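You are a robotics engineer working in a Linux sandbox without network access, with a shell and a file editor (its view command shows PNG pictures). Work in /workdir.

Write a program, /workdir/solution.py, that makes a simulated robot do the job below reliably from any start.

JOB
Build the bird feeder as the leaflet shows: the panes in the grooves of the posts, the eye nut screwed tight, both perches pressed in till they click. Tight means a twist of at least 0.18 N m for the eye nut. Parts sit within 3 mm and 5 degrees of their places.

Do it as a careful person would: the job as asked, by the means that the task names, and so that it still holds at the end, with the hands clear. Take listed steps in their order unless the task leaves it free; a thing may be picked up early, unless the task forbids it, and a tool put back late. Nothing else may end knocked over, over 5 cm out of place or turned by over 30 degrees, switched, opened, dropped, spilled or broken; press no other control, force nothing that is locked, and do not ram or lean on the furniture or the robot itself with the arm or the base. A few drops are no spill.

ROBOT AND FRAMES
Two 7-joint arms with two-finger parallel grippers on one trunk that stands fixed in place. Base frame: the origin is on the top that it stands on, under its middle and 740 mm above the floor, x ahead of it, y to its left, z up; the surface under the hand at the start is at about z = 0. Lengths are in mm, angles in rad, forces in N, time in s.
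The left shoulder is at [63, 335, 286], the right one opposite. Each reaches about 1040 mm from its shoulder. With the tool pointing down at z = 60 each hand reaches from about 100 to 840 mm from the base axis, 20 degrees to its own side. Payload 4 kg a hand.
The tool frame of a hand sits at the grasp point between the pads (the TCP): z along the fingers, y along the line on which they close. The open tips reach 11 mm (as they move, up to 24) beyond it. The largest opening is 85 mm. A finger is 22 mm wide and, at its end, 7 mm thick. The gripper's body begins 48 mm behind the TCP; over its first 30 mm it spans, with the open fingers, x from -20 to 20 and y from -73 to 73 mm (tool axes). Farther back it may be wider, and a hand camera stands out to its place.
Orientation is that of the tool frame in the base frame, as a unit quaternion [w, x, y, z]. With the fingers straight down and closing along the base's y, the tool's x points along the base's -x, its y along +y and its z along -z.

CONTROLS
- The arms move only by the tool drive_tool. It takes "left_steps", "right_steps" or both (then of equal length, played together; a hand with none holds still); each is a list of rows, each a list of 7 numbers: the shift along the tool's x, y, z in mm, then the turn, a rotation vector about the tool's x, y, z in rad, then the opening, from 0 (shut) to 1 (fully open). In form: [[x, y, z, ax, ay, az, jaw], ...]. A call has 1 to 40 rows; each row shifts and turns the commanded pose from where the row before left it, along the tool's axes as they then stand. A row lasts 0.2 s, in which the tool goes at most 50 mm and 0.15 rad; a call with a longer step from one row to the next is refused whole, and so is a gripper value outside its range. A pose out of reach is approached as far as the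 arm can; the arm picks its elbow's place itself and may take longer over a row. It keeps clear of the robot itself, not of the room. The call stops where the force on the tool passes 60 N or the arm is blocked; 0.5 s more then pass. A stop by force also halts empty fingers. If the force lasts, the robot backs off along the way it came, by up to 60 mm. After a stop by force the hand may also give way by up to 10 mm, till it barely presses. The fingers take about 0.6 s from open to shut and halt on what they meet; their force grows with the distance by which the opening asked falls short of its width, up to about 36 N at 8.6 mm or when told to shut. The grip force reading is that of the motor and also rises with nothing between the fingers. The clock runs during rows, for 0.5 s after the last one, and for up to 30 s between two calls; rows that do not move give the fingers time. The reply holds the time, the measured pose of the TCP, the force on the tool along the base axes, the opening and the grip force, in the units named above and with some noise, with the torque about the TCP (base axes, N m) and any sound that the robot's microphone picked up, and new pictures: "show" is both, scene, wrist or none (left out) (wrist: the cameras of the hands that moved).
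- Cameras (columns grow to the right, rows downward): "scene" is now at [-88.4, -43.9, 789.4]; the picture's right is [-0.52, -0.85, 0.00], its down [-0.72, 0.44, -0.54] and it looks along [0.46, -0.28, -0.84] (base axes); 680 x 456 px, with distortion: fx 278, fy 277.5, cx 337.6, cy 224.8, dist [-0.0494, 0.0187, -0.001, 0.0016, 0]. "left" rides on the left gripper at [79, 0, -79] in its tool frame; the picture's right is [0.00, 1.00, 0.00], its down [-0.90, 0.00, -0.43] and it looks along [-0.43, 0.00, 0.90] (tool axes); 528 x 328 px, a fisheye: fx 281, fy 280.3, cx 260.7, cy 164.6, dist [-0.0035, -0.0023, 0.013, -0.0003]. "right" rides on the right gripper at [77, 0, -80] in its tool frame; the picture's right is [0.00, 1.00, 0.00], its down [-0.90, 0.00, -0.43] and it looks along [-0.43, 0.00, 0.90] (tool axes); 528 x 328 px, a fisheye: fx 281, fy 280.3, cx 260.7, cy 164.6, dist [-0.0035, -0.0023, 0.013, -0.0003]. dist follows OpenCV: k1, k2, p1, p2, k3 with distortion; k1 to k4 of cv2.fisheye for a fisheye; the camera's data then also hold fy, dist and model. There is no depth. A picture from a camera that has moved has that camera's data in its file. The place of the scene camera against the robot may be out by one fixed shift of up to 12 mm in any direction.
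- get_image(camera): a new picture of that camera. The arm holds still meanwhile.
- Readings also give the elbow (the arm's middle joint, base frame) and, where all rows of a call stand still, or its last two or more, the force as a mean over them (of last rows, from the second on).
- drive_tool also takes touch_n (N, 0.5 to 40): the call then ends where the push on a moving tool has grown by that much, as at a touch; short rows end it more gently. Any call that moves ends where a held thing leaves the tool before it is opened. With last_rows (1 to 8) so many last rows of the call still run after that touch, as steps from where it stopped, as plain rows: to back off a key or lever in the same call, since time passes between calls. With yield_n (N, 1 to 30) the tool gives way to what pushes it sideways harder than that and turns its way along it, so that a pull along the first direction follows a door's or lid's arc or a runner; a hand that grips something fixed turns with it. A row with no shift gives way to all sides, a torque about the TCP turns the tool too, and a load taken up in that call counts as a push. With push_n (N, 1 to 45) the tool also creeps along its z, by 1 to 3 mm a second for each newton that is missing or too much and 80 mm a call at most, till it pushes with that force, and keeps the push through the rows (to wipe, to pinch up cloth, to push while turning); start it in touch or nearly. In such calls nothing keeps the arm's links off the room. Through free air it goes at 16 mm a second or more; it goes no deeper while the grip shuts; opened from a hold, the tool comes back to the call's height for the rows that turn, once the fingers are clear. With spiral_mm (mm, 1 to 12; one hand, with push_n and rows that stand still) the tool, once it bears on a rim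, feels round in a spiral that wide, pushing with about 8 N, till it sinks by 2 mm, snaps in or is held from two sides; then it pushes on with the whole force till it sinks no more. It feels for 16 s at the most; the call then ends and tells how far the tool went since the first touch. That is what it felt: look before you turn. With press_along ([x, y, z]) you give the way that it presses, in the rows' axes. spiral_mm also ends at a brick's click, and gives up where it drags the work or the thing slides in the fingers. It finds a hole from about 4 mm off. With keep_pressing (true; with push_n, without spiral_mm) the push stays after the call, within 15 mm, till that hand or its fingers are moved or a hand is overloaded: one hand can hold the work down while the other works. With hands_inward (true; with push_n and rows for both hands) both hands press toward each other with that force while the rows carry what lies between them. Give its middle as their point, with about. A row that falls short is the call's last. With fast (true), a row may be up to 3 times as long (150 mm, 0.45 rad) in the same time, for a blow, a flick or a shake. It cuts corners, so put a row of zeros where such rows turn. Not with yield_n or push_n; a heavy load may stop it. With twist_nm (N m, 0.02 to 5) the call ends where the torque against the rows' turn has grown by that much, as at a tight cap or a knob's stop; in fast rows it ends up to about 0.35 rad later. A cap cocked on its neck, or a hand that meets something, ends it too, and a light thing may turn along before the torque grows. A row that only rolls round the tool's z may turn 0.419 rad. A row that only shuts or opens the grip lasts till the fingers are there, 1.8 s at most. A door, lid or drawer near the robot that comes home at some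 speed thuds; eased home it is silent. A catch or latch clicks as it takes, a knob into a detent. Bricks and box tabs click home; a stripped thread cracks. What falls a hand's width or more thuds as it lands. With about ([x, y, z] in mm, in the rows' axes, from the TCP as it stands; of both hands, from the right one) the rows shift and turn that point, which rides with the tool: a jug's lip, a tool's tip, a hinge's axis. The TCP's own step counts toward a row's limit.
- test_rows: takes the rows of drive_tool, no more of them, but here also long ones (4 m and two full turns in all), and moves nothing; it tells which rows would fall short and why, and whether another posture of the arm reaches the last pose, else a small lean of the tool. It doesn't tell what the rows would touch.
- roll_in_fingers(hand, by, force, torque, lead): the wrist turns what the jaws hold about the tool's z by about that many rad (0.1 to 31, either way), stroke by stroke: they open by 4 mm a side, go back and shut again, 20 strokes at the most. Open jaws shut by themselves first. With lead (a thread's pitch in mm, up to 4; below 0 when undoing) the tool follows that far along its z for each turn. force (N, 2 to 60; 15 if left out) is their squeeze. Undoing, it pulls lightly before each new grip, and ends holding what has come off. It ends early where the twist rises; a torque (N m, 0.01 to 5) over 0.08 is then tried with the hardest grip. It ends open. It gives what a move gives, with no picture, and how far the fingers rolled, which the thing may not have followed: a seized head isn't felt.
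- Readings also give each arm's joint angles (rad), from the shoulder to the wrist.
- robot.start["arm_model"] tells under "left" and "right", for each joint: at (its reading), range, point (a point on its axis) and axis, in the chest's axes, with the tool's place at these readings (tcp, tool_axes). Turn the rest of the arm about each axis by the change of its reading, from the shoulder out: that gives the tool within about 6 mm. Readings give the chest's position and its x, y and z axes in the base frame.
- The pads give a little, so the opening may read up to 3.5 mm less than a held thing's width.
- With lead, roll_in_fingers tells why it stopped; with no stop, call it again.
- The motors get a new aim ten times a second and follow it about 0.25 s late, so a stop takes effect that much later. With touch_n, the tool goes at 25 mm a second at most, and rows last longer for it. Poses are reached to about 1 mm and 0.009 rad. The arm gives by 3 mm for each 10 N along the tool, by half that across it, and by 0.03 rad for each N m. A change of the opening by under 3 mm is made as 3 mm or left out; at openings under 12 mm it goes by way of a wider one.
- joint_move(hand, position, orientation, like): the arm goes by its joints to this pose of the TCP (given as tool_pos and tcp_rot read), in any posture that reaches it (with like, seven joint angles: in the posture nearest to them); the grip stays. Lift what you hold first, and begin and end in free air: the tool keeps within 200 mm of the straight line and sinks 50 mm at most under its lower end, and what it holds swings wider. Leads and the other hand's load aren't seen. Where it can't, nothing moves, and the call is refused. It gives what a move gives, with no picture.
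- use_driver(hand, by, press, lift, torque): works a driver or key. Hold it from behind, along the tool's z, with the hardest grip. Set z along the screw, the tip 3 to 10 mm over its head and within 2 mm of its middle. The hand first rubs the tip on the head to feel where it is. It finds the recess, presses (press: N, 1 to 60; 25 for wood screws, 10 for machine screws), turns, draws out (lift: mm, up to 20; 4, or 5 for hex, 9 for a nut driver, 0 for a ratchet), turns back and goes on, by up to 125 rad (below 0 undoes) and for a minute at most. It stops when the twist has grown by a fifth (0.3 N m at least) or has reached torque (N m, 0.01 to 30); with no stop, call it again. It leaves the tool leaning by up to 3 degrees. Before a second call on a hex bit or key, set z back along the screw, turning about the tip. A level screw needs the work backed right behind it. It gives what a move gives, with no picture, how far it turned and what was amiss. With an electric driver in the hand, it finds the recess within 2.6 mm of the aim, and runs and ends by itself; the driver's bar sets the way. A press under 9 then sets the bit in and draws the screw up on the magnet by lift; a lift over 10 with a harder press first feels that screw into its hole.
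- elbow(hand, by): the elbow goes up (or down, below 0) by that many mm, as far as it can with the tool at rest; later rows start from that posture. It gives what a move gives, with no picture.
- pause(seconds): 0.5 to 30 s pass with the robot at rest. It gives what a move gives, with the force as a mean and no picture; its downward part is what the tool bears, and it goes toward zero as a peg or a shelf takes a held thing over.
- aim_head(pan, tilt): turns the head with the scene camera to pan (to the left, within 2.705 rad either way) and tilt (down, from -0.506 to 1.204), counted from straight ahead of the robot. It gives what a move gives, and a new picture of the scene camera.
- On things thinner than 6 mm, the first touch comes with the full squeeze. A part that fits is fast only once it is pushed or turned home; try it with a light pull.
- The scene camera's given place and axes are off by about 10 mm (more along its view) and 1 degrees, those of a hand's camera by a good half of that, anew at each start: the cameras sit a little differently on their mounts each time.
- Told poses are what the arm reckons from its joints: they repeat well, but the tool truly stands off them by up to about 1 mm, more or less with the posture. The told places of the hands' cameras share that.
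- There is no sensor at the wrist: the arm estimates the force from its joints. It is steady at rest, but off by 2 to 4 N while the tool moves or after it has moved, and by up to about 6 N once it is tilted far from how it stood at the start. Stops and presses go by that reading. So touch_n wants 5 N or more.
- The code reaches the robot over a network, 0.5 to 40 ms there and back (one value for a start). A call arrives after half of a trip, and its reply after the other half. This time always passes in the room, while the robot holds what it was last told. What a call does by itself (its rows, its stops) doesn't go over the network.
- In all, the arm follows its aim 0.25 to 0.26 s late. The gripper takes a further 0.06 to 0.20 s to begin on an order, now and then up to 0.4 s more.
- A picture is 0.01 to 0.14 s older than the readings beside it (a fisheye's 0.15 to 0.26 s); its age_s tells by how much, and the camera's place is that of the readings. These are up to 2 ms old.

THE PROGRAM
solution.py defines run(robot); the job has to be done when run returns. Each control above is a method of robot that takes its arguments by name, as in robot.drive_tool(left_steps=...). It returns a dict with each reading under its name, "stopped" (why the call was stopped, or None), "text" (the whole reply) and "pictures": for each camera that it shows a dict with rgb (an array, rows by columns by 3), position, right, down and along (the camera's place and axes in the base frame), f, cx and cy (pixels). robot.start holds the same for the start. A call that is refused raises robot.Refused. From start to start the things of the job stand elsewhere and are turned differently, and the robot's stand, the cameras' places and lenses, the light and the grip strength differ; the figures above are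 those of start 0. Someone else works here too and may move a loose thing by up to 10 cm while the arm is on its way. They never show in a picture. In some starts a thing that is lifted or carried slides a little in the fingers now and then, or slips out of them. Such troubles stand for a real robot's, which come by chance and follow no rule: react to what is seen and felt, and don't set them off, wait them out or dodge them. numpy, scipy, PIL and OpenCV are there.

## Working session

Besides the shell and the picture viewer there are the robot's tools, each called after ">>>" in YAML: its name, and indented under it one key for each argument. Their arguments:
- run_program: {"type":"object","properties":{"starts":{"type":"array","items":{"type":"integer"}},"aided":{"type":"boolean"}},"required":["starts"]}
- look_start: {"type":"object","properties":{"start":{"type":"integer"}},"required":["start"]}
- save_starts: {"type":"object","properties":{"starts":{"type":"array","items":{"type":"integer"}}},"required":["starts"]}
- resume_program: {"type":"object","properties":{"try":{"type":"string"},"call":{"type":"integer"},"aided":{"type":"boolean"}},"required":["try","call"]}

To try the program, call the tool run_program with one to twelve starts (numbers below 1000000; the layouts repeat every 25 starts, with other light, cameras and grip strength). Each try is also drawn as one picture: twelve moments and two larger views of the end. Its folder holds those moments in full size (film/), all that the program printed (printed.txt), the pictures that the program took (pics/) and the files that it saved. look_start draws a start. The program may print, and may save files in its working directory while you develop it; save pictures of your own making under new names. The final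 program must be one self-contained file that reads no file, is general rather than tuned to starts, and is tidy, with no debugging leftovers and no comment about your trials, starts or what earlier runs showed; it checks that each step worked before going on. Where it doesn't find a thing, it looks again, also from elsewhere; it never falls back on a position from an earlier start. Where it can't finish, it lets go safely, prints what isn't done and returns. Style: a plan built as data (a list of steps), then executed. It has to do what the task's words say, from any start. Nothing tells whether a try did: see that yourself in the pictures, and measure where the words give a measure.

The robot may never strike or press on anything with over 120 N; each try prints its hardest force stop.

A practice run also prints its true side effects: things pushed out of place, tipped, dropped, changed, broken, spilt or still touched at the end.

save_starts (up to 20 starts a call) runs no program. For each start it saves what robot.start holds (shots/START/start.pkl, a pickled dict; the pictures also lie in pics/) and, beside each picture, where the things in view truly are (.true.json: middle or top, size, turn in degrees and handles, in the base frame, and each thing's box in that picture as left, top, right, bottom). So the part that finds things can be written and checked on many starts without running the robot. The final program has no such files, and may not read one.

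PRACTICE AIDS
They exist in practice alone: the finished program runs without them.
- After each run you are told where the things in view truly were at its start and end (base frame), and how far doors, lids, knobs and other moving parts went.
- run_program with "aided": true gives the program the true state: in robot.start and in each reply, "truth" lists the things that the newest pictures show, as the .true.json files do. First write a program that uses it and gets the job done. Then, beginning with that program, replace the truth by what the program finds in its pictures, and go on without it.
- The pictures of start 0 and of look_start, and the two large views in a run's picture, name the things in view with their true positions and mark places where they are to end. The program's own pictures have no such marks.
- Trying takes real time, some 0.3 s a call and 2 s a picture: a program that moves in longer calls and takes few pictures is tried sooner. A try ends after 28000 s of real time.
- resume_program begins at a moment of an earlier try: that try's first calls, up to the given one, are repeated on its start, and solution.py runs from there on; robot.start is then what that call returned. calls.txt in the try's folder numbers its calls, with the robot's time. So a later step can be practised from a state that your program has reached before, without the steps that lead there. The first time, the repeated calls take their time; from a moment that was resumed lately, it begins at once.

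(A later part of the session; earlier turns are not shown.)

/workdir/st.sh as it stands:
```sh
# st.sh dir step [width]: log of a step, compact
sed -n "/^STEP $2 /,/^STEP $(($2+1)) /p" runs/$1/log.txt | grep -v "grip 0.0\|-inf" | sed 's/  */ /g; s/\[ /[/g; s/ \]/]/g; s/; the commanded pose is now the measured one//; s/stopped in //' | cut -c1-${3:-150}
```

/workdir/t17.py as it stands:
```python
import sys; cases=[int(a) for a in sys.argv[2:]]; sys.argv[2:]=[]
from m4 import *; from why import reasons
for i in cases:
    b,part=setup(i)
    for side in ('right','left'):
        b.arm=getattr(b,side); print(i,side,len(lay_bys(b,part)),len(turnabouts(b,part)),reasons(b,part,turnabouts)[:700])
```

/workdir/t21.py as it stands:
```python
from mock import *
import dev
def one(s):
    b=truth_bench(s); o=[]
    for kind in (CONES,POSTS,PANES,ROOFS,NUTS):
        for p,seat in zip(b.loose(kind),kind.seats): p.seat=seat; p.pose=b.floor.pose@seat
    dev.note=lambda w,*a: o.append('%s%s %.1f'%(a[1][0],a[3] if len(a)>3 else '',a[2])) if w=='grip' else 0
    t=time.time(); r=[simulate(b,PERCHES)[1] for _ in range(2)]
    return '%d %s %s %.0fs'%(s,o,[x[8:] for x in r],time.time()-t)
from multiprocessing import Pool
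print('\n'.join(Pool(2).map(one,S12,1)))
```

```bash
cd /workdir && cat src/30_vision.py src/35_search.py
```

```text
# ---------------------------------------------------------------- pictures

TABLE, ROOM = -1, -2        # what shows where no known thing does


def tones_of(rgb):
    return np.log((rgb[..., ::2] + 4.0) / (rgb[..., 1:2] + 4.0))


def likeness(tones, colours):
    """How likely these tones are on a thing of these colours."""
    return sum(np.exp(-0.5 * np.sum((tones - (red, blue)) ** 2, axis=-1) / scatter ** 2) / scatter ** 2
               for red, blue, scatter in colours)


def table_tone(pictures):
    """The tone of the wooden table in some pictures, which tells the camera's colour cast."""
    tones = np.vstack([tones_of(cv2.GaussianBlur(picture["rgb"], (0, 0), 1.5)[::3, ::3]).reshape(-1, 2)
                       for picture in pictures])
    tone = np.array([0.33, -0.52])
    for scatter in np.linspace(0.07, 0.03, 12):
        tone = np.average(tones, 0, likeness(tones, [(*tone, scatter)]) + 1e-12)
    return tone


class View:
    """A picture of a hand's fisheye camera. The mount holds the error of the camera's told place."""

    def __init__(self, picture, tool, gap, mount, cast):
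        self.rgb = np.asarray(picture["rgb"], np.float32)
        self.smooth = cv2.GaussianBlur(self.rgb, (0, 0), 0.6)
        self.tones = tones_of(cv2.GaussianBlur(self.rgb, (0, 0), 0.9)) - cast
        self.tones[np.all(self.smooth[..., :2] > (247, 232), axis=2)] = BURNT_OUT[:2]
        self.told = shift(*picture["position"])
        axes = np.array([picture[key] for key in ("right", "down", "along")]).T
        self.told[:3, :3] = Rotation.from_matrix(axes).as_matrix()
        self.focal = np.array([picture["f"], picture["fy"]])
        self.centre = np.array([picture["cx"], picture["cy"]])
        self.lens = np.array(picture["dist"])
        self.size = np.array(self.rgb.shape[1::-1])
        self.tool, self.gap, self.mount = tool, gap, mount

    @property
    def camera(self):
        return self.told @ twist(self.mount)

    def _spread(self, angle):
        k, a = self.lens, angle ** 2
        return 1 + a * (k[0] + a * (k[1] + a * (k[2] + a * k[3])))

    def project(self, points, camera=None):
        local = apply(inv(self.camera if camera is None else camera), points)
        off = np.hypot(local[..., 0], local[..., 1]) + 1e-9
        angle = np.arctan2(off, local[..., 2])
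        return local[..., :2] * (angle * self._spread(angle) / off)[..., None] * self.focal + self.centre

    def rays(self, pixels):
        flat = (np.asarray(pixels, float) - self.centre) / self.focal
        seen = np.linalg.norm(flat, axis=-1) + 1e-9
        angle = seen
        for _ in range(6):
            angle = seen / self._spread(angle)
        local = np.concatenate([flat * (np.sin(angle) / seen)[..., None], np.cos(angle)[..., None]], axis=-1)
        return local @ self.camera[:3, :3].T

    def inside(self, pixels, margin=4):
        return np.all((pixels > margin) & (pixels < self.size - 1 - margin), axis=-1)

    def hidden(self, points, others):
        eye = self.camera[:3, 3]
        out = np.zeros(len(points), bool)
        for shape, pose, grow in [(fingers(self.gap), self.tool, 1.0)] + [(*other, 0.5) for other in others]:
            back = inv(pose)
            out |= shape.hides(apply(back, eye), apply(back, points), grow)
        return out

    def compare(self, pixels, shape, others):
        """For some pixels: how far off the known things are, which of their faces shows, and how much
        rather (0 to 1) the colour is that of the shape than theirs. The room and the leaflet may have any colour."""
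        rays, eye = self.rays(pixels), self.camera[:3, 3]
        columns, rows = pixels.round().astype(int).T
        tones = self.tones[rows, columns]
        past_table = eye[0] - eye[2] * rays[:, 0] / rays[:, 2].clip(None, -1e-3) > TABLE_EDGE
        depth, face, its = np.full(len(rays), 1e4), np.where(past_table, ROOM, TABLE), likeness(tones, shape.colours)
        theirs = likeness(tones, [TABLE_WOOD]) + 1.7 * its * past_table
        for number, (other, pose) in enumerate([(fingers(self.gap), self.tool), *others]):
            far, faces = other.cast(apply(inv(pose), eye), rays @ pose[:3, :3])
            front = far < depth
            depth[front], face[front] = far[front], faces[front] + 10000 * number
            theirs[front] = likeness(tones[front], other.colours) + 2 * its[front] * (other is FURNITURE)
        return depth, face, its / (its + theirs + 3.0)

    def colouring(self, shape, pose, others):
        """How well the colours bear a shape out, at each point of its core that this picture shows."""
        points = apply(pose, some(shape.core, 150))
        pixels = self.project(points)
        points, pixels = points[self.inside(pixels)], pixels[self.inside(pixels)]
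        depth, _, colour = self.compare(pixels, shape, others)
        return colour[np.linalg.norm(points - self.camera[:3, 3], axis=1) < depth]

    def outline(self, shape, pose, others=()):
        """The marks of a shape that this picture shows: their places on it, pixels, normals and labels."""
        eye = apply(inv(pose), self.camera[:3, 3])
        points, tangents, radii, tapers, labels = np.split(shape.marks, [3, 6, 7, 8], axis=1)
        ahead = np.sum((eye - points) * tangents, axis=1, keepdims=True)
        sight = eye - points - ahead * tangents
        lean = (np.abs(radii) - tapers * ahead) / (np.linalg.norm(sight, axis=1, keepdims=True) + 1e-9)
        outward = np.sign(radii) * unit(np.cross(tangents, sight)) * np.sqrt((1 - lean ** 2).clip(0)) + unit(sight) * lean
        points, tangents = points + np.abs(radii) * outward, unit(tangents - tapers * outward)
        pixels = self.project(apply(pose, points))
        run = self.project(apply(pose, points + 0.1 * tangents)) - pixels
        scale = 0.1 * self.focal[0] / np.linalg.norm(points - eye, axis=1)
        keep = self.inside(pixels) & (np.linalg.norm(run, axis=1) > 0.12 * scale) & (np.abs(lean[:, 0]) < 1)
        keep[keep] = ~shape.hides(eye, points[keep], -0.12)
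        keep[keep] = ~self.hidden(apply(pose, points[keep]), others)
        return points[keep], pixels[keep], unit(run[keep])[:, ::-1] * (1, -1), labels[keep, 0]

    def slopes(self, pixels, normals, reach):
        """How fast the colour changes along the normals, at half-pixel steps: the steps, slopes and their peaks."""
        steps = np.arange(-reach - 1.0, reach + 1.01, 0.5)
        line = pixels[:, None] + steps[:, None] * normals[:, None]
        sideways = normals[:, None, ::-1] * (1, -1)
        colours = sum(cv2.remap(self.smooth, (line + side * sideways).astype(np.float32), None, cv2.INTER_CUBIC,
                                borderMode=cv2.BORDER_REPLICATE) for side in (-1, 0, 1)) / 3
        slope = np.linalg.norm(colours[:, 2:] - colours[:, :-2], axis=2)
        return steps[2:-2], slope, (slope[:, 1:-1] >= slope[:, :-2]) & (slope[:, 1:-1] > slope[:, 2:])

    def edges(self, pixels, normals, reach):
        """How far along its normal the likeliest edge lies from each pixel, and how clear it is (0 to 1)."""
        steps, slope, peaks = self.slopes(pixels, normals, reach)
        merit = np.sqrt(slope[:, 1:-1]) * peaks * np.exp(-0.5 * (steps / (0.7 * reach)) ** 2)
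        rows, best = np.arange(len(pixels)), merit.argmax(1)
        a, b, c = (slope[rows, best + k] for k in range(3))
        offset = steps[best] + 0.25 * ((c - a) / np.maximum(2 * b - a - c, 1e-6)).clip(-1, 1)
        return offset, clearness(b) * (merit.max(1) > 0)


def clearness(slope):
    return ((slope - 3.0) / 12.0).clip(0, 1)


FINGERS = {}


def fingers(gap):
    """The part of the hand that its own camera sees."""
    whole = hand(gap)
    if whole not in FINGERS:
        FINGERS[whole] = Shape()
        FINGERS[whole].solids, FINGERS[whole].balls = whole.solids[:9], whole.balls[:9]
    return FINGERS[whole]


def crowding(pixels, normals, labels):
    """For each mark, the distance across to the nearest other line that runs beside it."""
    room = np.full(len(pixels), 9.0)
    i, j = cKDTree(pixels).query_pairs(12.0, output_type="ndarray").T
    beside = (labels[i] != labels[j]) & (np.abs(np.sum(normals[i] * normals[j], axis=1)) > 0.95)
    i, j = i[beside], j[beside]
    across = np.abs(np.sum((pixels[i] - pixels[j]) * normals[i], axis=1))
    apart = (across > 0.15) | (np.linalg.norm(pixels[i] - pixels[j], axis=1) < 2)       # else one only prolongs the other
    np.minimum.at(room, np.r_[i[apart], j[apart]], np.r_[across[apart], across[apart]])
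    return room


def weights_of(pixels, normals, labels, crowded=0.3):
    """Marks count for less on a long line, and where another line runs close beside them."""
    apart = ((crowding(pixels, normals, labels) - 1.0) / 2.5).clip(crowded, 1)
    return apart * (1 + np.bincount(labels.astype(int))[labels.astype(int)] / 6.0) ** -0.5


def match(view, shape, pose, others, reach):
    """Pairs the marks of a shape with edges in a picture: points, edge pixels, normals, weights and hits."""
    points, pixels, normals, labels = view.outline(shape, pose, others)
    if not len(points):
        return points, pixels, normals, np.zeros(0), np.zeros(0)
    offset, clear = view.edges(pixels, normals, reach)
    return (points, pixels + offset[:, None] * normals, normals, clear * weights_of(pixels, normals, labels),
            (np.abs(offset) < 1.0) * (clear > 0.15))


SCATTER = np.random.default_rng(0).standard_normal((1500, 6)) * np.linspace(0, 1.3, 1500)[:, None] ** 0.3


def sweep(shape, pivot, rest, views, slack, others, reach=24):
    """The step about the pivot that lays the most marks on edges, found by trying many at once."""
    rates, profiles = [], []
    for view in views:
        points, pixels, normals, labels = view.outline(shape, pivot @ rest, others)
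        if len(points):
            moved = [view.project(apply(pivot @ twist(step) @ rest, points)) for step in np.diag(slack / 50)]
            rates.append(50 * np.sum((np.array(moved) - pixels) * normals, axis=2))
            _, slope, peaks = view.slopes(pixels, normals, reach)
            profiles.append(np.sqrt(slope[:, 1:-1].clip(4, 60) - 4) / 6 * peaks * weights_of(pixels, normals, labels)[:, None])
    if not rates:
        return np.zeros(6)
    rates, profiles = np.hstack(rates), np.vstack(profiles).astype(np.float32)
    rows = np.arange(len(profiles))
    best = np.zeros((1, 6))
    for spread, blur, keep in ((1.0, 3.0, 6), (0.3, 2.0, 3), (0.1, 1.4, 1)):
        soft = cv2.filter2D(profiles, -1, np.exp(-0.5 * (np.arange(-8, 9) / blur) ** 2)[None]).clip(None, profiles.max())
        soft -= soft.mean(1, keepdims=True)
        soft[:, [0, -1]] = 0
        trials = np.vstack([best, np.resize(best, SCATTER.shape) + spread * SCATTER])
        columns = (2 * (trials @ rates + reach)).round().clip(0, 4 * reach).astype(int)
        merit = soft[rows, columns].sum(1) - 0.15 * np.sum(trials ** 2, axis=1)
        best = trials[np.argsort(-merit)[:keep]]
    return best[0] * slack


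def solve(residuals, start, slack, softness):
    """Robust least squares about zero; slack is how far each unknown may be expected from it."""
    x = start.copy()
    for _ in range(3):
        r = residuals(x)
        steps = np.diag(slack.clip(None, 1.0) * 1e-3)
        jacobian = np.array([(residuals(x + step)[0] - r[0]) / step.sum() for step in steps]).T
        weight = r[1] ** 2 / (1 + (r[0] / softness) ** 2) / 0.4 ** 2
        normal = jacobian.T @ (jacobian * weight[:, None]) + np.diag(slack ** -2.0)
        x = x - np.linalg.solve(normal, jacobian.T @ (weight * r[0]) + x / slack ** 2)
    return x


def spread(slack):
    return np.r_[slack[:3], np.radians(slack[3:])] + 1e-4


def misses(pairs, pose, mount=None):
    """How far the marks of a shape at this pose lie from the edges that they were paired with, and their weights."""
    offs = [np.sum((view.project(apply(pose, points), None if mount is None else view.told @ twist(mount)) - edges)
                   * normals, axis=1) for view, points, edges, normals, _, _ in pairs]
    return np.concatenate(offs), np.concatenate([pair[4] for pair in pairs])


def share_found(pairs):
    found = np.concatenate([pair[5] for pair in pairs])
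    return found.sum() / max(len(found), 12)


def fit(shape, pose, views, slack, others=(), pivot=None):
    """Refines a pose on the edges in some pictures; returns it and the share of its marks that were found.

    The slack (mm, then degrees) holds along the axes of the pivot, a pose that is the shape's own if left out.
    """
    pivot = pose if pivot is None else pivot
    rest, slack = inv(pivot) @ pose, spread(slack)
    step = sweep(shape, pivot, rest, views, slack, others)
    for reach in (2.5, 1.5, 1.5):
        pairs = [(view, *match(view, shape, pivot @ twist(step) @ rest, others, reach)) for view in views]
        step = solve(lambda x: misses(pairs, pivot @ twist(x) @ rest), step, slack, 0.3 * reach)
    return pivot @ twist(step) @ rest, share_found(pairs)


def fit_mount(shape, pose, views, slack, others, seen):
    """As fit, but it also mends the mount that the views share, in place. Each view has seen the shape at some pose."""
    mount = views[0].mount
    seen = [fit(shape, where, [view], (2, 2, 3, 0.5, 0.5, 1), others)[0] for view, where in zip(views, seen)]
    step, slack = np.r_[np.zeros(6), mount], np.r_[spread(slack), 8, 8, 8, 0.012, 0.012, 0.012]
    for reach, softness in ((1.5, 8.0), (3.0, 1.0), (2.0, 0.6), (1.5, 0.45)):
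        pairs = [(view, *match(view, shape, where, others, reach)) for view, where in zip(views, seen)]
        step = solve(lambda x: misses(pairs, pose @ twist(x), x[6:]), step, slack, softness)
        mount[:] = step[6:]
        seen = [pose @ twist(step)] * len(views)
    return seen[0], share_found(pairs)


def colour_share(shape, pose, views, others):
    """About 1 where the colours show the shape, 0.5 where it is of a colour with what is behind it, 0 where not."""
    colours = np.concatenate([view.colouring(shape, pose, others) for view in views])
    return colours.sum() / max(len(colours), 5)


def support(shape, pose, views, others, crowded=0.3):
    """How much more of a shape's outline is seen than is missing."""
    total = 0.0
    for view in views:
        _, pixels, normals, labels = view.outline(shape, pose, others)
        if len(pixels):
            offset, clear = view.edges(pixels, normals, 1.5)
            total += np.sum((np.sqrt(clear) * np.exp(-offset ** 2) - 0.5) * weights_of(pixels, normals, labels, crowded))
    return total


# ---------------------------------------------------------------- searching for a thing

CHANCE = np.random.default_rng(1)
BEARINGS, UNSEEN = 8, 0.3
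LEVELS = (0.0, BOARD_TOP, BOARD_TOP, DECK)
CLIMB = ((9, 5, 150), (7, 5, 100), (5, 3, 80), (4, 3, 60), (3, 3, 40), (2.5, 1, 36), (2, 1, 30), (1.2, 1, 30))


def on_table(points):
    return np.all((points > (335, -780, -1)) & (points < (TABLE_EDGE, 380, 260)), axis=-1)


class Chart:
    """Half-size maps of what a picture holds beside the known things: a shape's colour, and edges by bearing."""

    def __init__(self, view, shape, others):
        self.view, self.shape = view, shape
        grid = np.stack(np.meshgrid(*(np.arange(0, size - 1, 2.0) for size in view.size)), axis=-1)
        maps = view.compare(grid.reshape(-1, 2), shape, others)
        self.depth, face, self.colour = (np.float32(each).reshape(grid.shape[:2]) for each in maps)
        known = (cv2.morphologyEx(face, cv2.MORPH_GRADIENT, np.ones((3, 3))) > 0) | (face == ROOM)
        dx, dy = (cv2.Sobel(view.smooth, -1, *order, scale=1 / 8) for order in ((1, 0), (0, 1)))
        slopes = [np.linalg.norm(dy * np.cos(a) - dx * np.sin(a), axis=2) for a in np.arange(BEARINGS) * np.pi / BEARINGS]
        edges = [clearness(slopes[k] - 1.5 * slopes[k - BEARINGS // 2]) for k in range(BEARINGS)]
        edges = [cv2.resize(edge, known.shape[::-1], interpolation=cv2.INTER_AREA) * ~known for edge in edges]
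        self.edges = {width: np.array([np.maximum(cv2.GaussianBlur(cv2.dilate(edge, np.ones((width, width))), (0, 0), 0.4 * width),
                                                  UNSEEN * known) for edge in edges]) for width in (5, 3, 1)}

    def cells(self, points):
        """The pixels of some points, their rows and columns in the maps, and whether the picture shows them."""
        pixels = self.view.project(points)
        columns, rows = np.moveaxis((pixels / 2).round().clip(0, self.view.size // 2 - 1).astype(int), -1, 0)
        far = np.linalg.norm(points - self.view.camera[:3, 3], axis=-1)
        return pixels, rows, columns, self.view.inside(pixels) & (far < self.depth[rows, columns] + 4)

    def colour_at(self, points):
        _, rows, columns, shown = self.cells(points)
        return np.where(shown, self.colour[rows, columns], UNSEEN)

    def colour_merit(self, turns, places):
        return self.colour_at(some(self.shape.core, 10) @ turns.transpose(0, 2, 1) + places[:, None]).mean(1)

    def edge_merit(self, turns, places, width):
        marks = some(self.shape.marks, 24 if width > 1 else 60)
        points, tangents = (marks[:, k:k + 3] @ turns.transpose(0, 2, 1) for k in (0, 3))
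        points += places[:, None]
        points += marks[:, 6:7] * unit(np.cross(tangents, self.view.camera[:3, 3] - points))
        pixels, rows, columns, shown = self.cells(points)
        run = self.view.project(points + tangents) - pixels
        bearings = (np.arctan2(run[..., 1], run[..., 0]) * BEARINGS / np.pi).round().astype(int) % BEARINGS
        return np.where(shown, self.edges[width][bearings, rows, columns], 0.6 * UNSEEN).mean(1)


def scattered(kind, seeds, count, tumbled):
    """Random poses that each cover one of the seeds: at rest on a level, or also slanting and higher up."""
    shape = kind.shape
    slant = CHANCE.normal(size=(count, 3)) * (1, 1, 0) * CHANCE.choice((0, 0.15, 0.5, 1.3), (count, 1)) * tumbled
    turns = Rotation.from_euler("z", CHANCE.uniform(0, 2 * np.pi, (count, 1))) * Rotation.from_rotvec(slant)
    turns = turns.as_matrix() @ CHANCE.choice(kind.lies if tumbled else [np.eye(4)], count)[:, :3, :3]
    places = CHANCE.choice(seeds, count) - np.einsum("nij,nj->ni", turns, CHANCE.choice(shape.core, count))
    resting = -(turns[:, 2] @ shape.skin[ConvexHull(shape.skin).vertices].T).min(1)
    resting += CHANCE.choice(LEVELS, count) * bool(kind.grips)
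    places[:, 2] = np.where(CHANCE.random(count) < 0.25 * tumbled, np.maximum(places[:, 2], resting), resting)
    return turns, places


def climb(charts, kind, turns, places, tumbled):
    """Shakes each pose about, less and less, and keeps what suits the pictures better."""
    middle, size = (kind.shape.low + kind.shape.high) / 2, np.linalg.norm(kind.shape.high - kind.shape.low)
    freedom = np.array([1, 1, bool(kind.grips), tumbled, tumbled, 1]) / np.repeat([1, 0.4 * size], 3)
    for stride, width, keep in CLIMB:
        steps = CHANCE.normal(size=(len(turns), 30, 6)) * freedom * stride * np.linspace(0, 1.5, 30)[:, None]
        middles = (places + turns @ middle)[:, None] + steps[..., :3]
        turns = Rotation.from_rotvec(steps[..., 3:].reshape(-1, 3)).as_matrix() @ turns.repeat(30, axis=0)
        places = middles.reshape(-1, 3) - turns @ middle
        merits = sum(chart.edge_merit(turns, places, width) + 0.6 * chart.colour_merit(turns, places) for chart in charts)
        best = merits.reshape(-1, 30).argmax(1) + 30 * np.arange(len(steps))
        best = best[np.argsort(-merits[best])[:keep]]
        turns, places = turns[best], places[best]
    return [np.vstack([np.c_[axes, place], (0, 0, 0, 1)]) for axes, place in zip(turns, places)]


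def guesses(kind, views, others, middle, radius, tumbled):
    """Rough poses near a place where the pictures may show a thing of this kind, the likeliest first."""
    charts = [Chart(view, kind.shape, others) for view in views]
    seeds = CHANCE.uniform(-1, 1, (250000, 3)) * (radius, radius, 0) + (*middle[:2], 0)
    seeds[:, 2] = CHANCE.exponential(45 if tumbled else 20, len(seeds))
    seeds = seeds[on_table(seeds)]
    colours = np.prod([chart.colour_at(seeds) for chart in charts], axis=0) ** (1 / len(charts))
    odds = (colours - UNSEEN - 0.03).clip(1e-4) ** 2
    turns, places = scattered(kind, CHANCE.choice(seeds, 3000, p=odds / odds.sum()), 220000 if tumbled else 45000, tumbled)
    merits = sum(chart.colour_merit(turns, places) for chart in charts)
    best = np.argsort(-merits)[:len(merits) // 3]
    turns, places, merits = turns[best], places[best], merits[best]
    merits = 0.6 * merits + sum(chart.edge_merit(turns, places, 5) for chart in charts)
    best = np.argsort(-merits)[:240]
    poses = []
    for pose in climb(charts, kind, turns[best], places[best], tumbled):
        if len(poses) < 5 and all(apart(kind, pose, other) > 5 for other in poses):
            poses.append(pose)
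            yield pose


def apart(kind, a, b):
    """How far two poses of a thing are from each other, at its farthest point."""
    points = some(kind.shape.skin, 30)
    return min(np.linalg.norm(apply(a @ spin, points) - apply(b, points), axis=1).max() for spin in kind.turns)


FAINT, SURE, QUITE_SURE = 0.4, 0.55, 0.7


def sureness(shape, pose, share, views, others):
    """How well both edges and colours bear a fitted pose out (0 to 1). Glass has faint edges but a telling colour."""
    colour = colour_share(shape, pose, views, others)
    return min(share * min(colour / 0.36, 1.0) + 0.35 * max(colour - 0.45, 0) * (shape is PANE), 1.0)


def rests(kind, pose, others):
    """Whether a pose is on the table, on a board with its rests, or against something. Slender things need a prop to stand."""
    heights = apply(pose, kind.shape.skin)[:, 2]
    lies = (heights.mean() if kind.slender else heights.min()) < 20
    propped = lies or any(kind.shape.gap(other, inv(pose) @ where, 4.0) < 4 for other, where in others)
    return propped and heights.min() > -6 or not kind.grips


def clashes(shape, pose, others):
    return any(other.distance(apply(inv(where) @ pose, shape.core), 0.0) < -2.5 for other, where in others)


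def recognise(kind, poses, views, slack, others, guessed=False, margin=0.0):
    """Fits a thing near each of some poses, and then as its twins; returns the best pose and how sure it is.

    The slack is across and up (mm), then in tilt (degrees). A pose may not reach into things of the same kind,
    nor a guessed one into any. A twin has to suit the pictures better by the margin.
    """
    shape = kind.shape
    solid = [other for other in others if guessed or other[0] is shape]
    middle, size = (shape.low + shape.high) / 2, np.linalg.norm((shape.high - shape.low)[:2])

    def refined(pose, across, up, tilt):
        spin = np.clip(np.degrees(2 * across / size), 3, 20) if pose[2, 2] > 0.9 else 3
        pivot = shift(*apply(pose, middle))
        pose, share = fit(shape, pose, views, (across, across, up, tilt, tilt, spin), others, pivot)
        possible = on_table(apply(pose, middle)) and rests(kind, pose, others) and not clashes(shape, pose, solid)
        return pose, sureness(shape, pose, share, views, others) * possible

    def merit(pose):
        return support(shape, pose, views, others, 0.0) + margin * (apart(kind, pose, best) < 8) - 100 * (pose[2, 2] < -0.7)

    best, sure = max((refined(pose, *slack) for pose in poses), key=lambda each: each[1], default=(None, 0.0))
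    if not kind.twins or sure < 0.6 * SURE:
        return best, sure
    twins = [UPRIGHT, *kind.twins]
    found = [refined(best @ twin, min(slack[0], 1.5), *slack[1:]) for twin in twins if (best @ twin)[2, 2] > -0.7]
    pose, sure = max([(best, sure)] + found, key=lambda each: merit(each[0]))
    return max((pose @ twin for twin in twins), key=merit), sure
```

View /workdir/v/a.png

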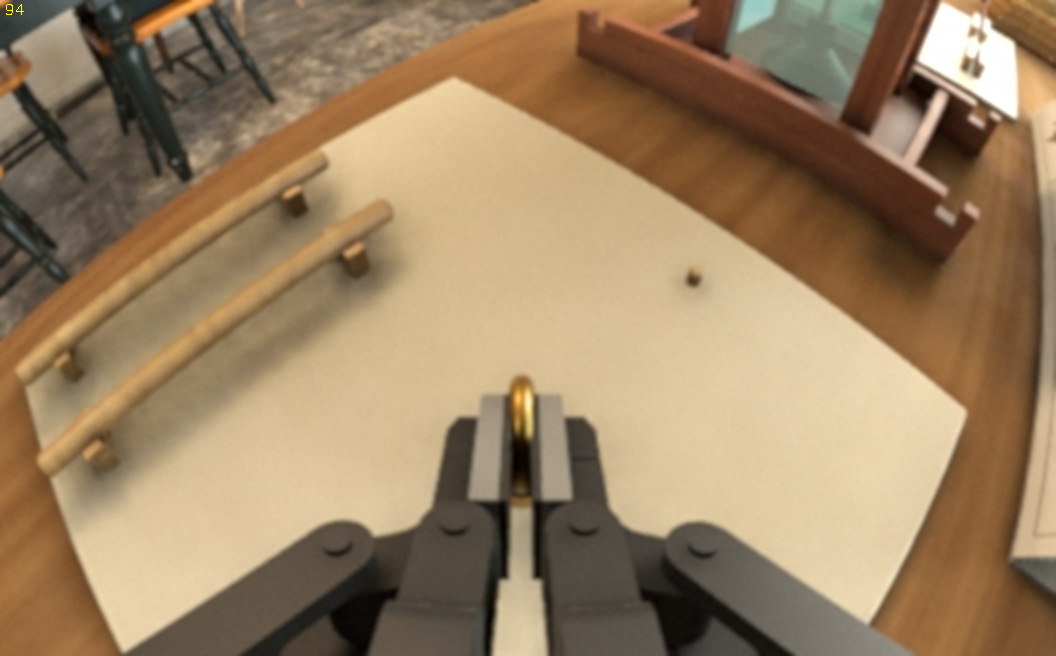

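```bash
cd /workdir && sh st.sh 039_start105 15 170 | head -24; sh st.sh 039_start100 5 170 | head -30
```

```text
STEP 15 start the eye nut on the rod after call 292 t 616.3 cpu 69
 grip 3.0 right 6.0 0 [502.97 -47.26 48.9] [-180. 0.1 85.9] [534. -202.44 237.41] [180. -0. -57.5] 0.0
 seen eye nut v[88] 0.90 moved [-0.17 0.37 0.05] [0.1 -0.2 0.5] -> [503.33 -47.18 8.95] [0.1 -0.3 -93.7]
 gripped 5.5 [0.35 -0.33 -0.45]
 [299 t630] heard: thud | row 12 (right hand): the held thing left the tool
!! start the eye nut on the rod: the part slipped out of the fingers
 seen floor v[89, 90, 91] 0.84 moved [-0.08 -0.27 -0.3] [0. 0. 0.1] -> [533.78 -202.85 0.12] [-0. 0. 2.5]
 seen eye nut v[89, 90, 91] 0.00 moved [39.22 95.29 43.99] [0.3 0.3 89.9] -> [532.31 -206.06 197.59] [-0.1 -0. 122.9]
 seen eye nut v[89, 90, 91] 0.75 moved [-25.18 27.19 -147.69] [9.1 -8.9 72.6] -> [548.63 -114.27 5.66] [-1.7 11.8 105.7]
 seen eye nut v[92, 93, 94] 0.89 moved [-20.05 -15.49 11.06] [-95.5 65.1 -24.] -> [527.51 -97.57 11.94] [103.9 -9.4 48.6]
 grip 3.0 right 2.3 186 [539.93 -97.8 34.27] [180. 30. 90.] [560.22 -747.96 32.2] [-171.3 36. -122.4] 0.0
 seen eye nut v[95] 0.62 moved [0.44 0.05 0.54] [1.7 3.3 0.6] -> [527.62 -98.22 11.69] [-102.8 9.3 -134.8]
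 gripped 0.0 [0.48 0.25 -3.69]
!! start the eye nut on the rod: the fingers missed the eye nut
 seen floor v[96, 97, 98] 0.85 moved [-0.02 -0.89 -0.06] [-0. 0. -0.3] -> [533.8 -203.74 0.05] [-0.1 0.1 2.2]
 seen eye nut v[96, 97, 98] 0.15 moved [-0.25 -0.08 0.8] [0.1 0.3 0.] -> [528.37 -98.59 11.63] [-102.7 9.2 -135.1]
 seen eye nut v[96, 97, 98] 0.86 moved [-8.87 -7.24 33.16] [-2.1 -48.7 -25.1] -> [557.89 -115.91 12.86] [103.1 5.4 98.1]
 seen eye nut v[99, 100, 101] 0.79 moved [0.78 0.3 -0.51] [0.1 -2. -0.3] -> [557.45 -116.78 12.75] [-103.1 -5.2 -79.9]
!! start the eye nut on the rod: no grip fits the eye nut
 seen floor v[102, 103, 104] 0.86 moved [0.12 0.1 -0.14] [0. -0. -0.] -> [533.92 -203.64 -0.09] [-0. 0.1 2.2]
 seen eye nut v[102, 103, 104] 0.92 moved [3.11 0.84 1.19] [0.6 -5.8 -1.2] -> [558.97 -119.75 11.95] [-103.1 -5. -73.9]
 seen eye nut v[105, 106, 107] 0.79 moved [-1.99 -0.54 -0.29] [-0.2 2. 0.3] -> [558.24 -117.84 12.36] [-103.1 -5.2 -75.9]
!! start the eye nut on the rod: no grip fits the eye nut
 seen floor v[108, 109, 110] 0.86 moved [-0.09 0.07 0.38] [-0. -0. -0.] -> [533.82 -203.58 0.3] [-0. 0. 2.2]
STEP 5 set the seed cone over the rod after call 40 t 99.8 cpu 20
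 grip 3.0 right 4.83 0 [631.12 -7.74 56.35] [179.9 45. 149.9] [512.42 -176.63 65.97] [179.9 45.1 144.2] 0
 settle False [-2.39 2.24 0.81]
 settle True [-1.39 1.84 0.61]
 seen seed cone v[17] 0.94 moved [-0.3 -0.08 -0.01] [0. 0.2 0.] -> [638.18 -11.84 8.34] [0.1 0.2 -30.]
 gripped 17.3 [-0.21 0.07 0.3]
 seen floor v[18] 1.00 moved [-0.76 -0.73 -0.44] [-0.1 0.1 -0.2] -> [518.61 -182.22 -0.44] [-0. 0. -5.8]
 held seed cone v[18] 0.90 moved [-0.26 0.17 0.02] [-0.1 -0.7 -0.] -> [519.56 -181.59 216.42] [0. -0.9 -35.8] 10.9 10.7 0.0
 entered False 175.74 [-0.1 0. 0.2] [0 0] [0.55 0.26 -7.23]
 [55 t136] touch [512.8, -178.5, 133.1] f [-2.1, -0.7, 0.2] m [-0.19, 0.17, 0.16] row 25 (right hand)
 [56 t137] touch [512.7, -178.5, 133.1] f [-1.6, -0.7, -0.1] m [-0.16, 0.17, 0.14] row 3 (right hand)
 lowered 67.44 [-5.5 -2.1 15.1]
 lifted 0.97 0.53 3.0
!! set the seed cone over the rod: the feeder comes along with what is lifted
 seen floor v[21, 22, 23] 0.99 moved [1.3 0.68 0.64] [0.1 -0.1 0.3] -> [519.98 -181.67 0.19] [0.1 -0.1 -5.5]
 seen seed cone v[21, 22, 23] 0.86 moved [1.49 1.86 -81.47] [0.5 -0.9 0.] -> [519.69 -182. 18.16] [-0.1 -0.5 -5.5]
 seen seed cone v[24, 25, 26] 0.88 moved [-0.01 -0.13 -0.24] [-0.2 0.1 -0.] -> [519.61 -182.1 17.92] [-0.1 -0.4 -36.]
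STEP 6 set post 1 in its socket after call 77 t 174.3 cpu 23
```

```bash
cd /workdir && OMP_NUM_THREADS=1 python3 vv.py 039_start105 1 95o 93 99 101 2>&1 | tail -3; wc -l t17.py t20.py t21.py m4.py mock.py x5.py x5a.py; cat t20.py m4.py x5.py x5a.py
```

```text
   6 t17.py
   9 t20.py
  11 t21.py
  27 m4.py
  45 mock.py
  24 x5.py
   2 x5a.py
 124 total
from mock import *
VERB[0]=False
b=bench_of(lv(sys.argv[1],int(sys.argv[2])).d); kind=globals()[sys.argv[3]]; b.load=None
for p in b.loose(kind):
    if apart(kind,p.pose,p.home)<5: p.pose=p.home
    p.lost=False
os.environ['ORDER']='B'
for _ in range(4):
    if b.loose(kind): t=time.time(); print(simulate(b,kind),round(time.time()-t))
# ladder on simulated drops: m4.py kind [every] | m4.py kind case...
from mock import *
VERB[0]=False
C=ld('drops.pkl'); kind=dict(cone=CONES,post=POSTS,pane=PANES,roof=ROOFS,nut=NUTS,perch=PERCHES)[sys.argv[1]]
def setup(i):
    c=C[i]; b=Bench(R0)
    for p,(pose,seat,home) in zip(b.parts,c['all']): p.pose,p.seat,p.home,p.lost=pose,seat,pose if seat is None else home,False
    part=b.parts[c['part']]; part.home=c['all'][c['part']][2]; part.pose=c['pose']
    b.left.pose=b.left.aim=b.left.parked; b.right.pose=b.right.aim=upright((500,-300,330),180); return b,part
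def run1(i):
    b,part=setup(i); t=time.time(); out=[]; m=part.middle; ax=part.pose[:3,0 if kind is PERCHES else 2]
    d='%d m%s tilt %.0f hd %.0f ny %.0f'%(i,m.round().astype(int).tolist(),angle_between(ax,UP),heading(ax),angle_between(part.pose[:3,1],UP))
    if m[2]<-20: return 'OFF',d,0
    for _ in range(9):
        if not b.loose(kind): break
        was,r=simulate(b,kind)
        if not was: out.append(r)
        if r=='NOGRIP': break
    return ' '.join(out)+('' if not b.loose(kind) or r=='NOGRIP' else ' LOOP'),d,time.time()-t
if __name__=='__main__':
    b=Bench(R0); I=[i for i,c in enumerate(C) if b.parts[c['part']].kind is kind]
    I=I[::int(sys.argv[2])] if len(sys.argv)==3 else [int(a) for a in sys.argv[2:]] or I
    from multiprocessing import Pool
    import collections,re
    R=Pool(2).map(run1,I,1); pickle.dump(list(zip(I,R)),open('m4_%s.pkl'%sys.argv[1],'wb'))
    print(sys.argv[1],len(I),dict(collections.Counter(re.sub(r':([lr])\d+',r'\1',r[0]) for r in R)),'tmax %.0f'%max(r[2] for r in R))
    for r in [r for r in R if 'NO' in r[0] or 'LOOP' in r[0]][:14]: print('  ',r[0],r[1])

# practice only: let go of the load part of the way through a carry
at_feeder = lambda bench, part: part.home is not None
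_drive = Bench.drive; _done = []; _rng = []; _armed = []
_pick = pick
def pick(bench, part, goals):
    ok = _pick(bench, part, goals); _armed[:] = [1] * (ok and goals is seats); return ok
def _dropping(self, arm, route):
    part = self.load
    if self.laden(arm) and route and _armed:
        _armed.clear(); _done.append(part)
        if not _rng: _rng.append(np.random.default_rng(int(abs(self.right.mount).sum() * 1e4) + SEED))
        if _rng[0].random() < ODDS.get(part.kind.name, 0) - _done.count(part) + 1:
            poses = [arm.aim]
            for g in route: poses += arm.between(poses[-1], g, 15.0)
            k = _rng[0].integers(1, len(poses) - 3)
            arm.follow(poses[1:k + 1]); arm.grip(min(85, self.grip.width + 14)); arm.play(np.zeros((4, 6))); arm.grip(0)
            log('INJECT', part.kind.name, k, len(poses), ps(arm.pose @ self.in_hand))
            raise Dropped("INJECTED")
    return _drive(self, arm, route)
Bench.drive = _dropping
_print = print
def print(*a): log('!!', *a) if 'GAVE' not in a[0] and 'END' not in a[0] else _print(*a)
PATIENCE = 12
SEED = 4; ODDS = {'perch': 4}
PLAN[16] = ("skip", lambda b: None)
```

View /workdir/v/a.png

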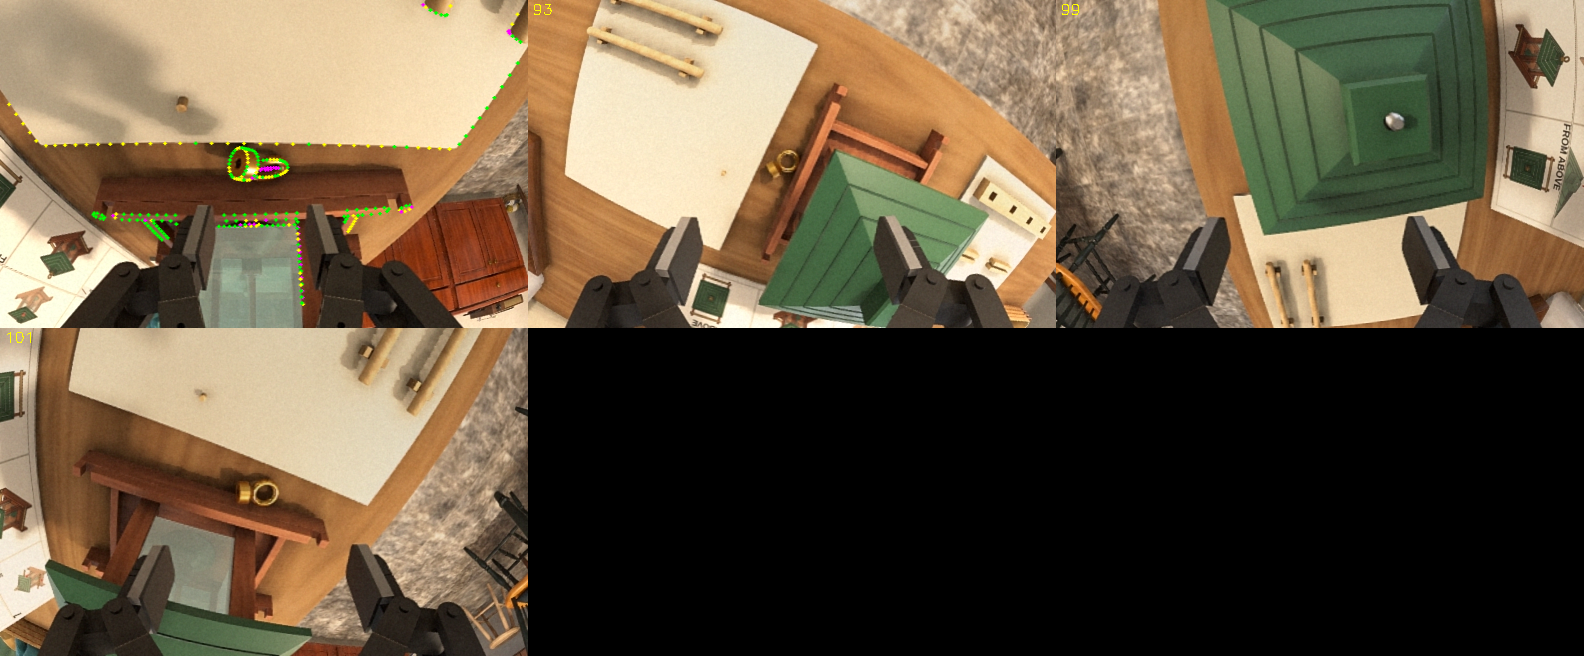

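```bash
cd /workdir && cat mock.py; sed -n '/^def fingertip/,$p' src/20_parts.py; grep -n "NUT\b\|NUT_\|EYE_" src/20_parts.py; grep -n "    def \|^def \|^class " src/10_geometry.py; sed -n '/    def gap/,/^$/p;/^def circle/,/^$/p;/^def some/,/^$/p;/^def swing/,/^$/p' src/10_geometry.py; ls *.py | tr '\n' ' '; grep -l "drops.pkl" *.py
```

```text
from tr import *
DEV=dict(calls=0,n=0,step=0)
exec(open('/workdir/devstate.py').read())
import dev
def note(what,*a):
    if VERB[0]: print('  ',what,*[ps(x) if getattr(x,'shape',0)==(4,4) else x if not isinstance(x,(Part,list)) else '' for x in a])
VERB=[True]; dev.note=note
class R0:
    start=ld('/workdir/shots/0/start.pkl')
def bench_of(d):
    b=Bench(R0); restore(b,d['state']); return b
def truth_bench(s):
    V,T=load(s); b=Bench(R0); K=dict(floor=FLOORS,cone=CONES,post=POSTS,pane=PANES,roof=ROOFS,nut=NUTS,perch=PERCHES,rack=RACKS,tray=BOARDS)
    for k,P in T:
        p=[p for p in b.parts if p.kind is K[k] and p.lost][0]; p.pose=p.home=P; p.lost=False
    b.left.pose=b.left.aim=b.left.parked; b.arm.pose=b.arm.aim=V[13].tool
    return b
def go(b,T):
    o=b.other(b.arm); o.pose=o.aim=o.parked
    r=b.route(b.arm,T,14.0); m=''
    if r is None: r=b.route(b.arm,T,6.0); m='m6' if r else 'NOROUTE'
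    b.arm.pose=b.arm.aim=T; return m
def simulate(b,kind):
    parts=sorted(b.loose(kind),key=lambda p:(p.pose is not p.home,np.linalg.norm(p.middle-b.floor.middle)))
    G=(seats,homes,lay_bys,turnabouts); L=list(itertools.product(G,parts,kind.hands))
    if os.environ.get('ORDER')=='B': L.sort(key=lambda x:x[1].pose is x[1].home)
    for goals,part,side in L:
        b.arm=getattr(b,side); c=choose_grip(b,part,goals(b,part))
        if c: break
    else: return None,'NOGRIP'
    g,P,tg=c; was=part.pose is part.home; part.pose=P; b.arm.opening=b.arm.gap=g.opening; o=[go(b,backed_off(P@g.pose))]
    b.load,b.grip,b.in_hand,b.target=part,g,inv(g.pose),tg; b.arm.gap=g.width; b.arm.pose=b.arm.aim=raised(P@g.pose,30)
    o.append(go(b,raised(mouth_of(b),HOVER)@g.pose)); b.load=None; part.pose=tg.pose
    if tg.base is b.floor: part.seat=tg.place
    if tg.base is None:
        up=part.pose[2,:3]; flat=max(((kind.lies[0]@spin)[2,:3] for spin in spins(4)),key=lambda w:w@up)
        if angle_between(up,flat)>kind.topples+1: flat=max(((lie@spin)[2,:3] for lie in kind.lies for spin in spins(24 if kind is CONES else 4)),key=lambda w:w@up)
        R=part.pose@twist(np.r_[0,0,0,unit(np.cross(flat,up))*np.radians(angle_between(flat,up))]); part.pose=raised(R,-apply(R,kind.shape.skin)[:,2].min())
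    b.arm.gap=g.opening; b.arm.pose=b.arm.aim=backed_off(raised(tg.pose,tg.short)@g.pose,35)
    return was,'%s:%s%d%s'%(goals.__name__[:4],side[0],999 if g.rough else ([*kind.grips,*kind.spare_grips]).index(g),''.join(o))
if __name__=='__main__':
    VERB[0]=len(sys.argv)==2
    for s in ([int(a) for a in sys.argv[1:]] or S12):
        b=truth_bench(s); t=time.time()
        print(s,*[simulate(b,kind)[1].replace('seat:','') for kind in [CONES]+[POSTS]*4+[PANES]*4+[ROOFS,NUTS,PERCHES,PERCHES]],'%.0fs'%(time.time()-t),flush=True)
def fingertip(gap):
    """How far the tips reach beyond the grasp point at this opening."""
    return np.sqrt(57.2 ** 2 - (gap / 2 - 4.9) ** 2) - 32.4


def hand_shape(gap):
    """The gripper with its camera and the wrist, in the tool frame."""
    shape = Shape()
    half, tip = gap / 2, fingertip(gap)
    knuckle = (62 + 0.3 * gap - 0.0027 * gap ** 2, -64 - 0.27 * gap)
    for s in SIDES:
        shape.solid(block((-11, 11), (s * half, s * (half + 7)), (tip - 38, tip)), skin=4)
        shape.solid(block((-8, 8), (s * (half + 6), s * (half + 13.5)), (tip - 42, tip - 7)), skin=4)
        heel = [(half + 1, tip - 39), (half + 27, tip - 42), (half + 32, tip - 47)]
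        shape.solid([(x, s * y, z) for x in (-14, 14) for y, z in
                     heel + [knuckle, (knuckle[0] - 4, knuckle[1] - 7), (34, -93), (8, -76)]])
        shape.solid([(x, s * y, z) for x in (-20, 20) for y, z in
                     [(half + 1, tip - 41), (half + 15, tip - 43), (20, -80), (7, -76)]])
    shape.solid(block((-20, 20), (-25, 25), (-48,)), block((-20, 20), (-42, 42), (-80, -102)))
    shape.solid(circle(39, -100, 12), circle(47, -190, 12), circle(47, -340, 12), skin=11)
    shape.solid([(x, y, z) for y in (-16, 16) for x, z in ((68, -94), (90, -83), (99, -104), (77, -115))])
    shape.solid([(x, y, z) for y in (-7, 7) for x, z in ((36, -118), (36, -126), (72, -103), (74, -110))])
    shape.solid(block((35, 74), (-47, 47), (-140, -167)), skin=10)
    return shape.solid(block((-62, -36), (-20, 20), (-83, -118)), skin=10)


FLOOR, POST, PANE = floor_shape(), post_shape(), pane_shape()
CONE, ROOF, NUT, PERCH = cone_shape(), roof_shape(), nut_shape(), perch_shape()
RACK, BOARD = rack_shape(), board_shape()

TABLE_EDGE = 725.0

# Room that is kept for the leaflet on its stand, and for the basket and the tray beside it.
FURNITURE = Shape([CREAM, GLASS, TABLE_WOOD])
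FURNITURE.solid(block((120, 185), (-540, 20), (0, 275)), block((358,), (-540, 20), (0,)), skin=25)
FURNITURE.solid(block((120, 415), (-845, -657), (0, 100)), skin=25).solid(block((130, 425), (250, 380), (0, 48)), skin=25)
HANDS = {}


def hand(gap):
    gap = int(np.clip(round(gap / 2) * 2, 0, 86))
    if gap not in HANDS:
        HANDS[gap] = hand_shape(gap)
    return HANDS[gap]
14:NUT_RADIUS, NUT_BASE, NUT_NECK = 9.8, 8.2, 14.0
15:EYE_AT, EYE_RADIUS, EYE_WIRE, EYE_ACROSS = 25.1, 10.8, 2.6, 28.0
99:    shape.solid(circle(NUT_RADIUS, 0), circle(NUT_RADIUS, NUT_BASE), circle(6, NUT_NECK))
100:    eye = shift(z=EYE_AT) @ turn("x", 90)
101:    middles = apply(eye, circle(EYE_RADIUS, 0, 8))
105:    shape.ring(EYE_RADIUS, eye, EYE_WIRE, 32).ring(NUT_RADIUS, shift()).ring(NUT_RADIUS, shift(z=NUT_BASE))
106:    return shape.line((0, 0, 0), (0, 0, NUT_BASE), NUT_RADIUS)
175:CONE, ROOF, NUT, PERCH = cone_shape(), roof_shape(), nut_shape(), perch_shape()
18:def shift(x=0.0, y=0.0, z=0.0):
24:def turn(axis, degrees):
30:def twist(step):
37:def untwist(pose):
41:def inv(pose):
48:def apply(pose, points):
52:def unit(vectors):
56:def wrap(degrees, period=360.0):
60:def heading(vector):
64:def angle_between(a, b):
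68:def swing(a, b, degrees=None):
74:def blend(a, b, share):
81:def raised(pose, by):
85:def levelled(pose):
90:def some(rows, count):
102:def block(x, y, z):
106:def square(half, z):
110:def circle(radius, z, count=16):
115:class Shape:
122:    def __init__(self, colours=(), spacing=3.0):
129:    def solid(self, *corners, skin=7.0):
148:    def _mark(self, points, tangents, radii, taper=0.0):
156:    def line(self, a, b, radius=0.0, taper=0.0):
164:    def loop(self, corners):
169:    def ring(self, radius, pose, thickness=0.0, count=24):
173:    def prism(self, low, high):
180:    def box(self, x, y, z):
184:    def add(self, other, pose):
196:    def distance(self, points, within=40.0):
205:    def gap(self, other, pose, within=40.0):
215:    def cast(self, eye, ways, grow=0.0):
231:    def hides(self, eye, points, grow):
def swing(a, b, degrees=None):
    """The turn from one direction towards another: all the way, or by so much."""
    axis = unit(np.cross(a, b + (1e-6, 0, 0)))
    return twist(np.r_[0, 0, 0, axis * np.radians(angle_between(a, b) if degrees is None else degrees)])

def some(rows, count):
    """So many of the rows, spread evenly."""
    return rows[np.unique(np.linspace(0, len(rows) - 1, count).astype(int))]

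def circle(radius, z, count=16):
    a = np.arange(count) * 2 * np.pi / count
    return np.c_[radius * np.cos(a), radius * np.sin(a), np.full(count, float(z))]

    def gap(self, other, pose, within=40.0):
        """The room between this shape and another one that stands at a pose in its frame."""
        for a, b, where in ((self, other, pose), (other, self, inv(pose))):
            points = apply(where, b.skin)
            points = points[np.all((points > a.low - abs(within)) & (points < a.high + abs(within)), axis=1)]
            if not len(points):
                break
            within = a.distance(points, within)
        return within

a0.py ba0.py ba1.py build.py c1.py c2.py c3.py dev.py devstate.py devtail.py dims.py dropsim.py e1.py e2.py e3.py e4.py ed.py geo.py lay.py lib0.py m2.py m3.py m4.py m5.py mock.py mont.py rd.py solution.py t1.py t10.py t11.py t12.py t13.py t14.py t15.py t16.py t17.py t18.py t19.py t2.py t20.py t21.py t22.py t23.py t24.py t25.py t3.py t4.py t5.py t6.py t7.py t8.py t9.py tr.py vv.py why.py x1.py x2.py x3.py x4.py x5.py x5a.py x6.py x7.py x7b.py dropsim.py
m4.py
```

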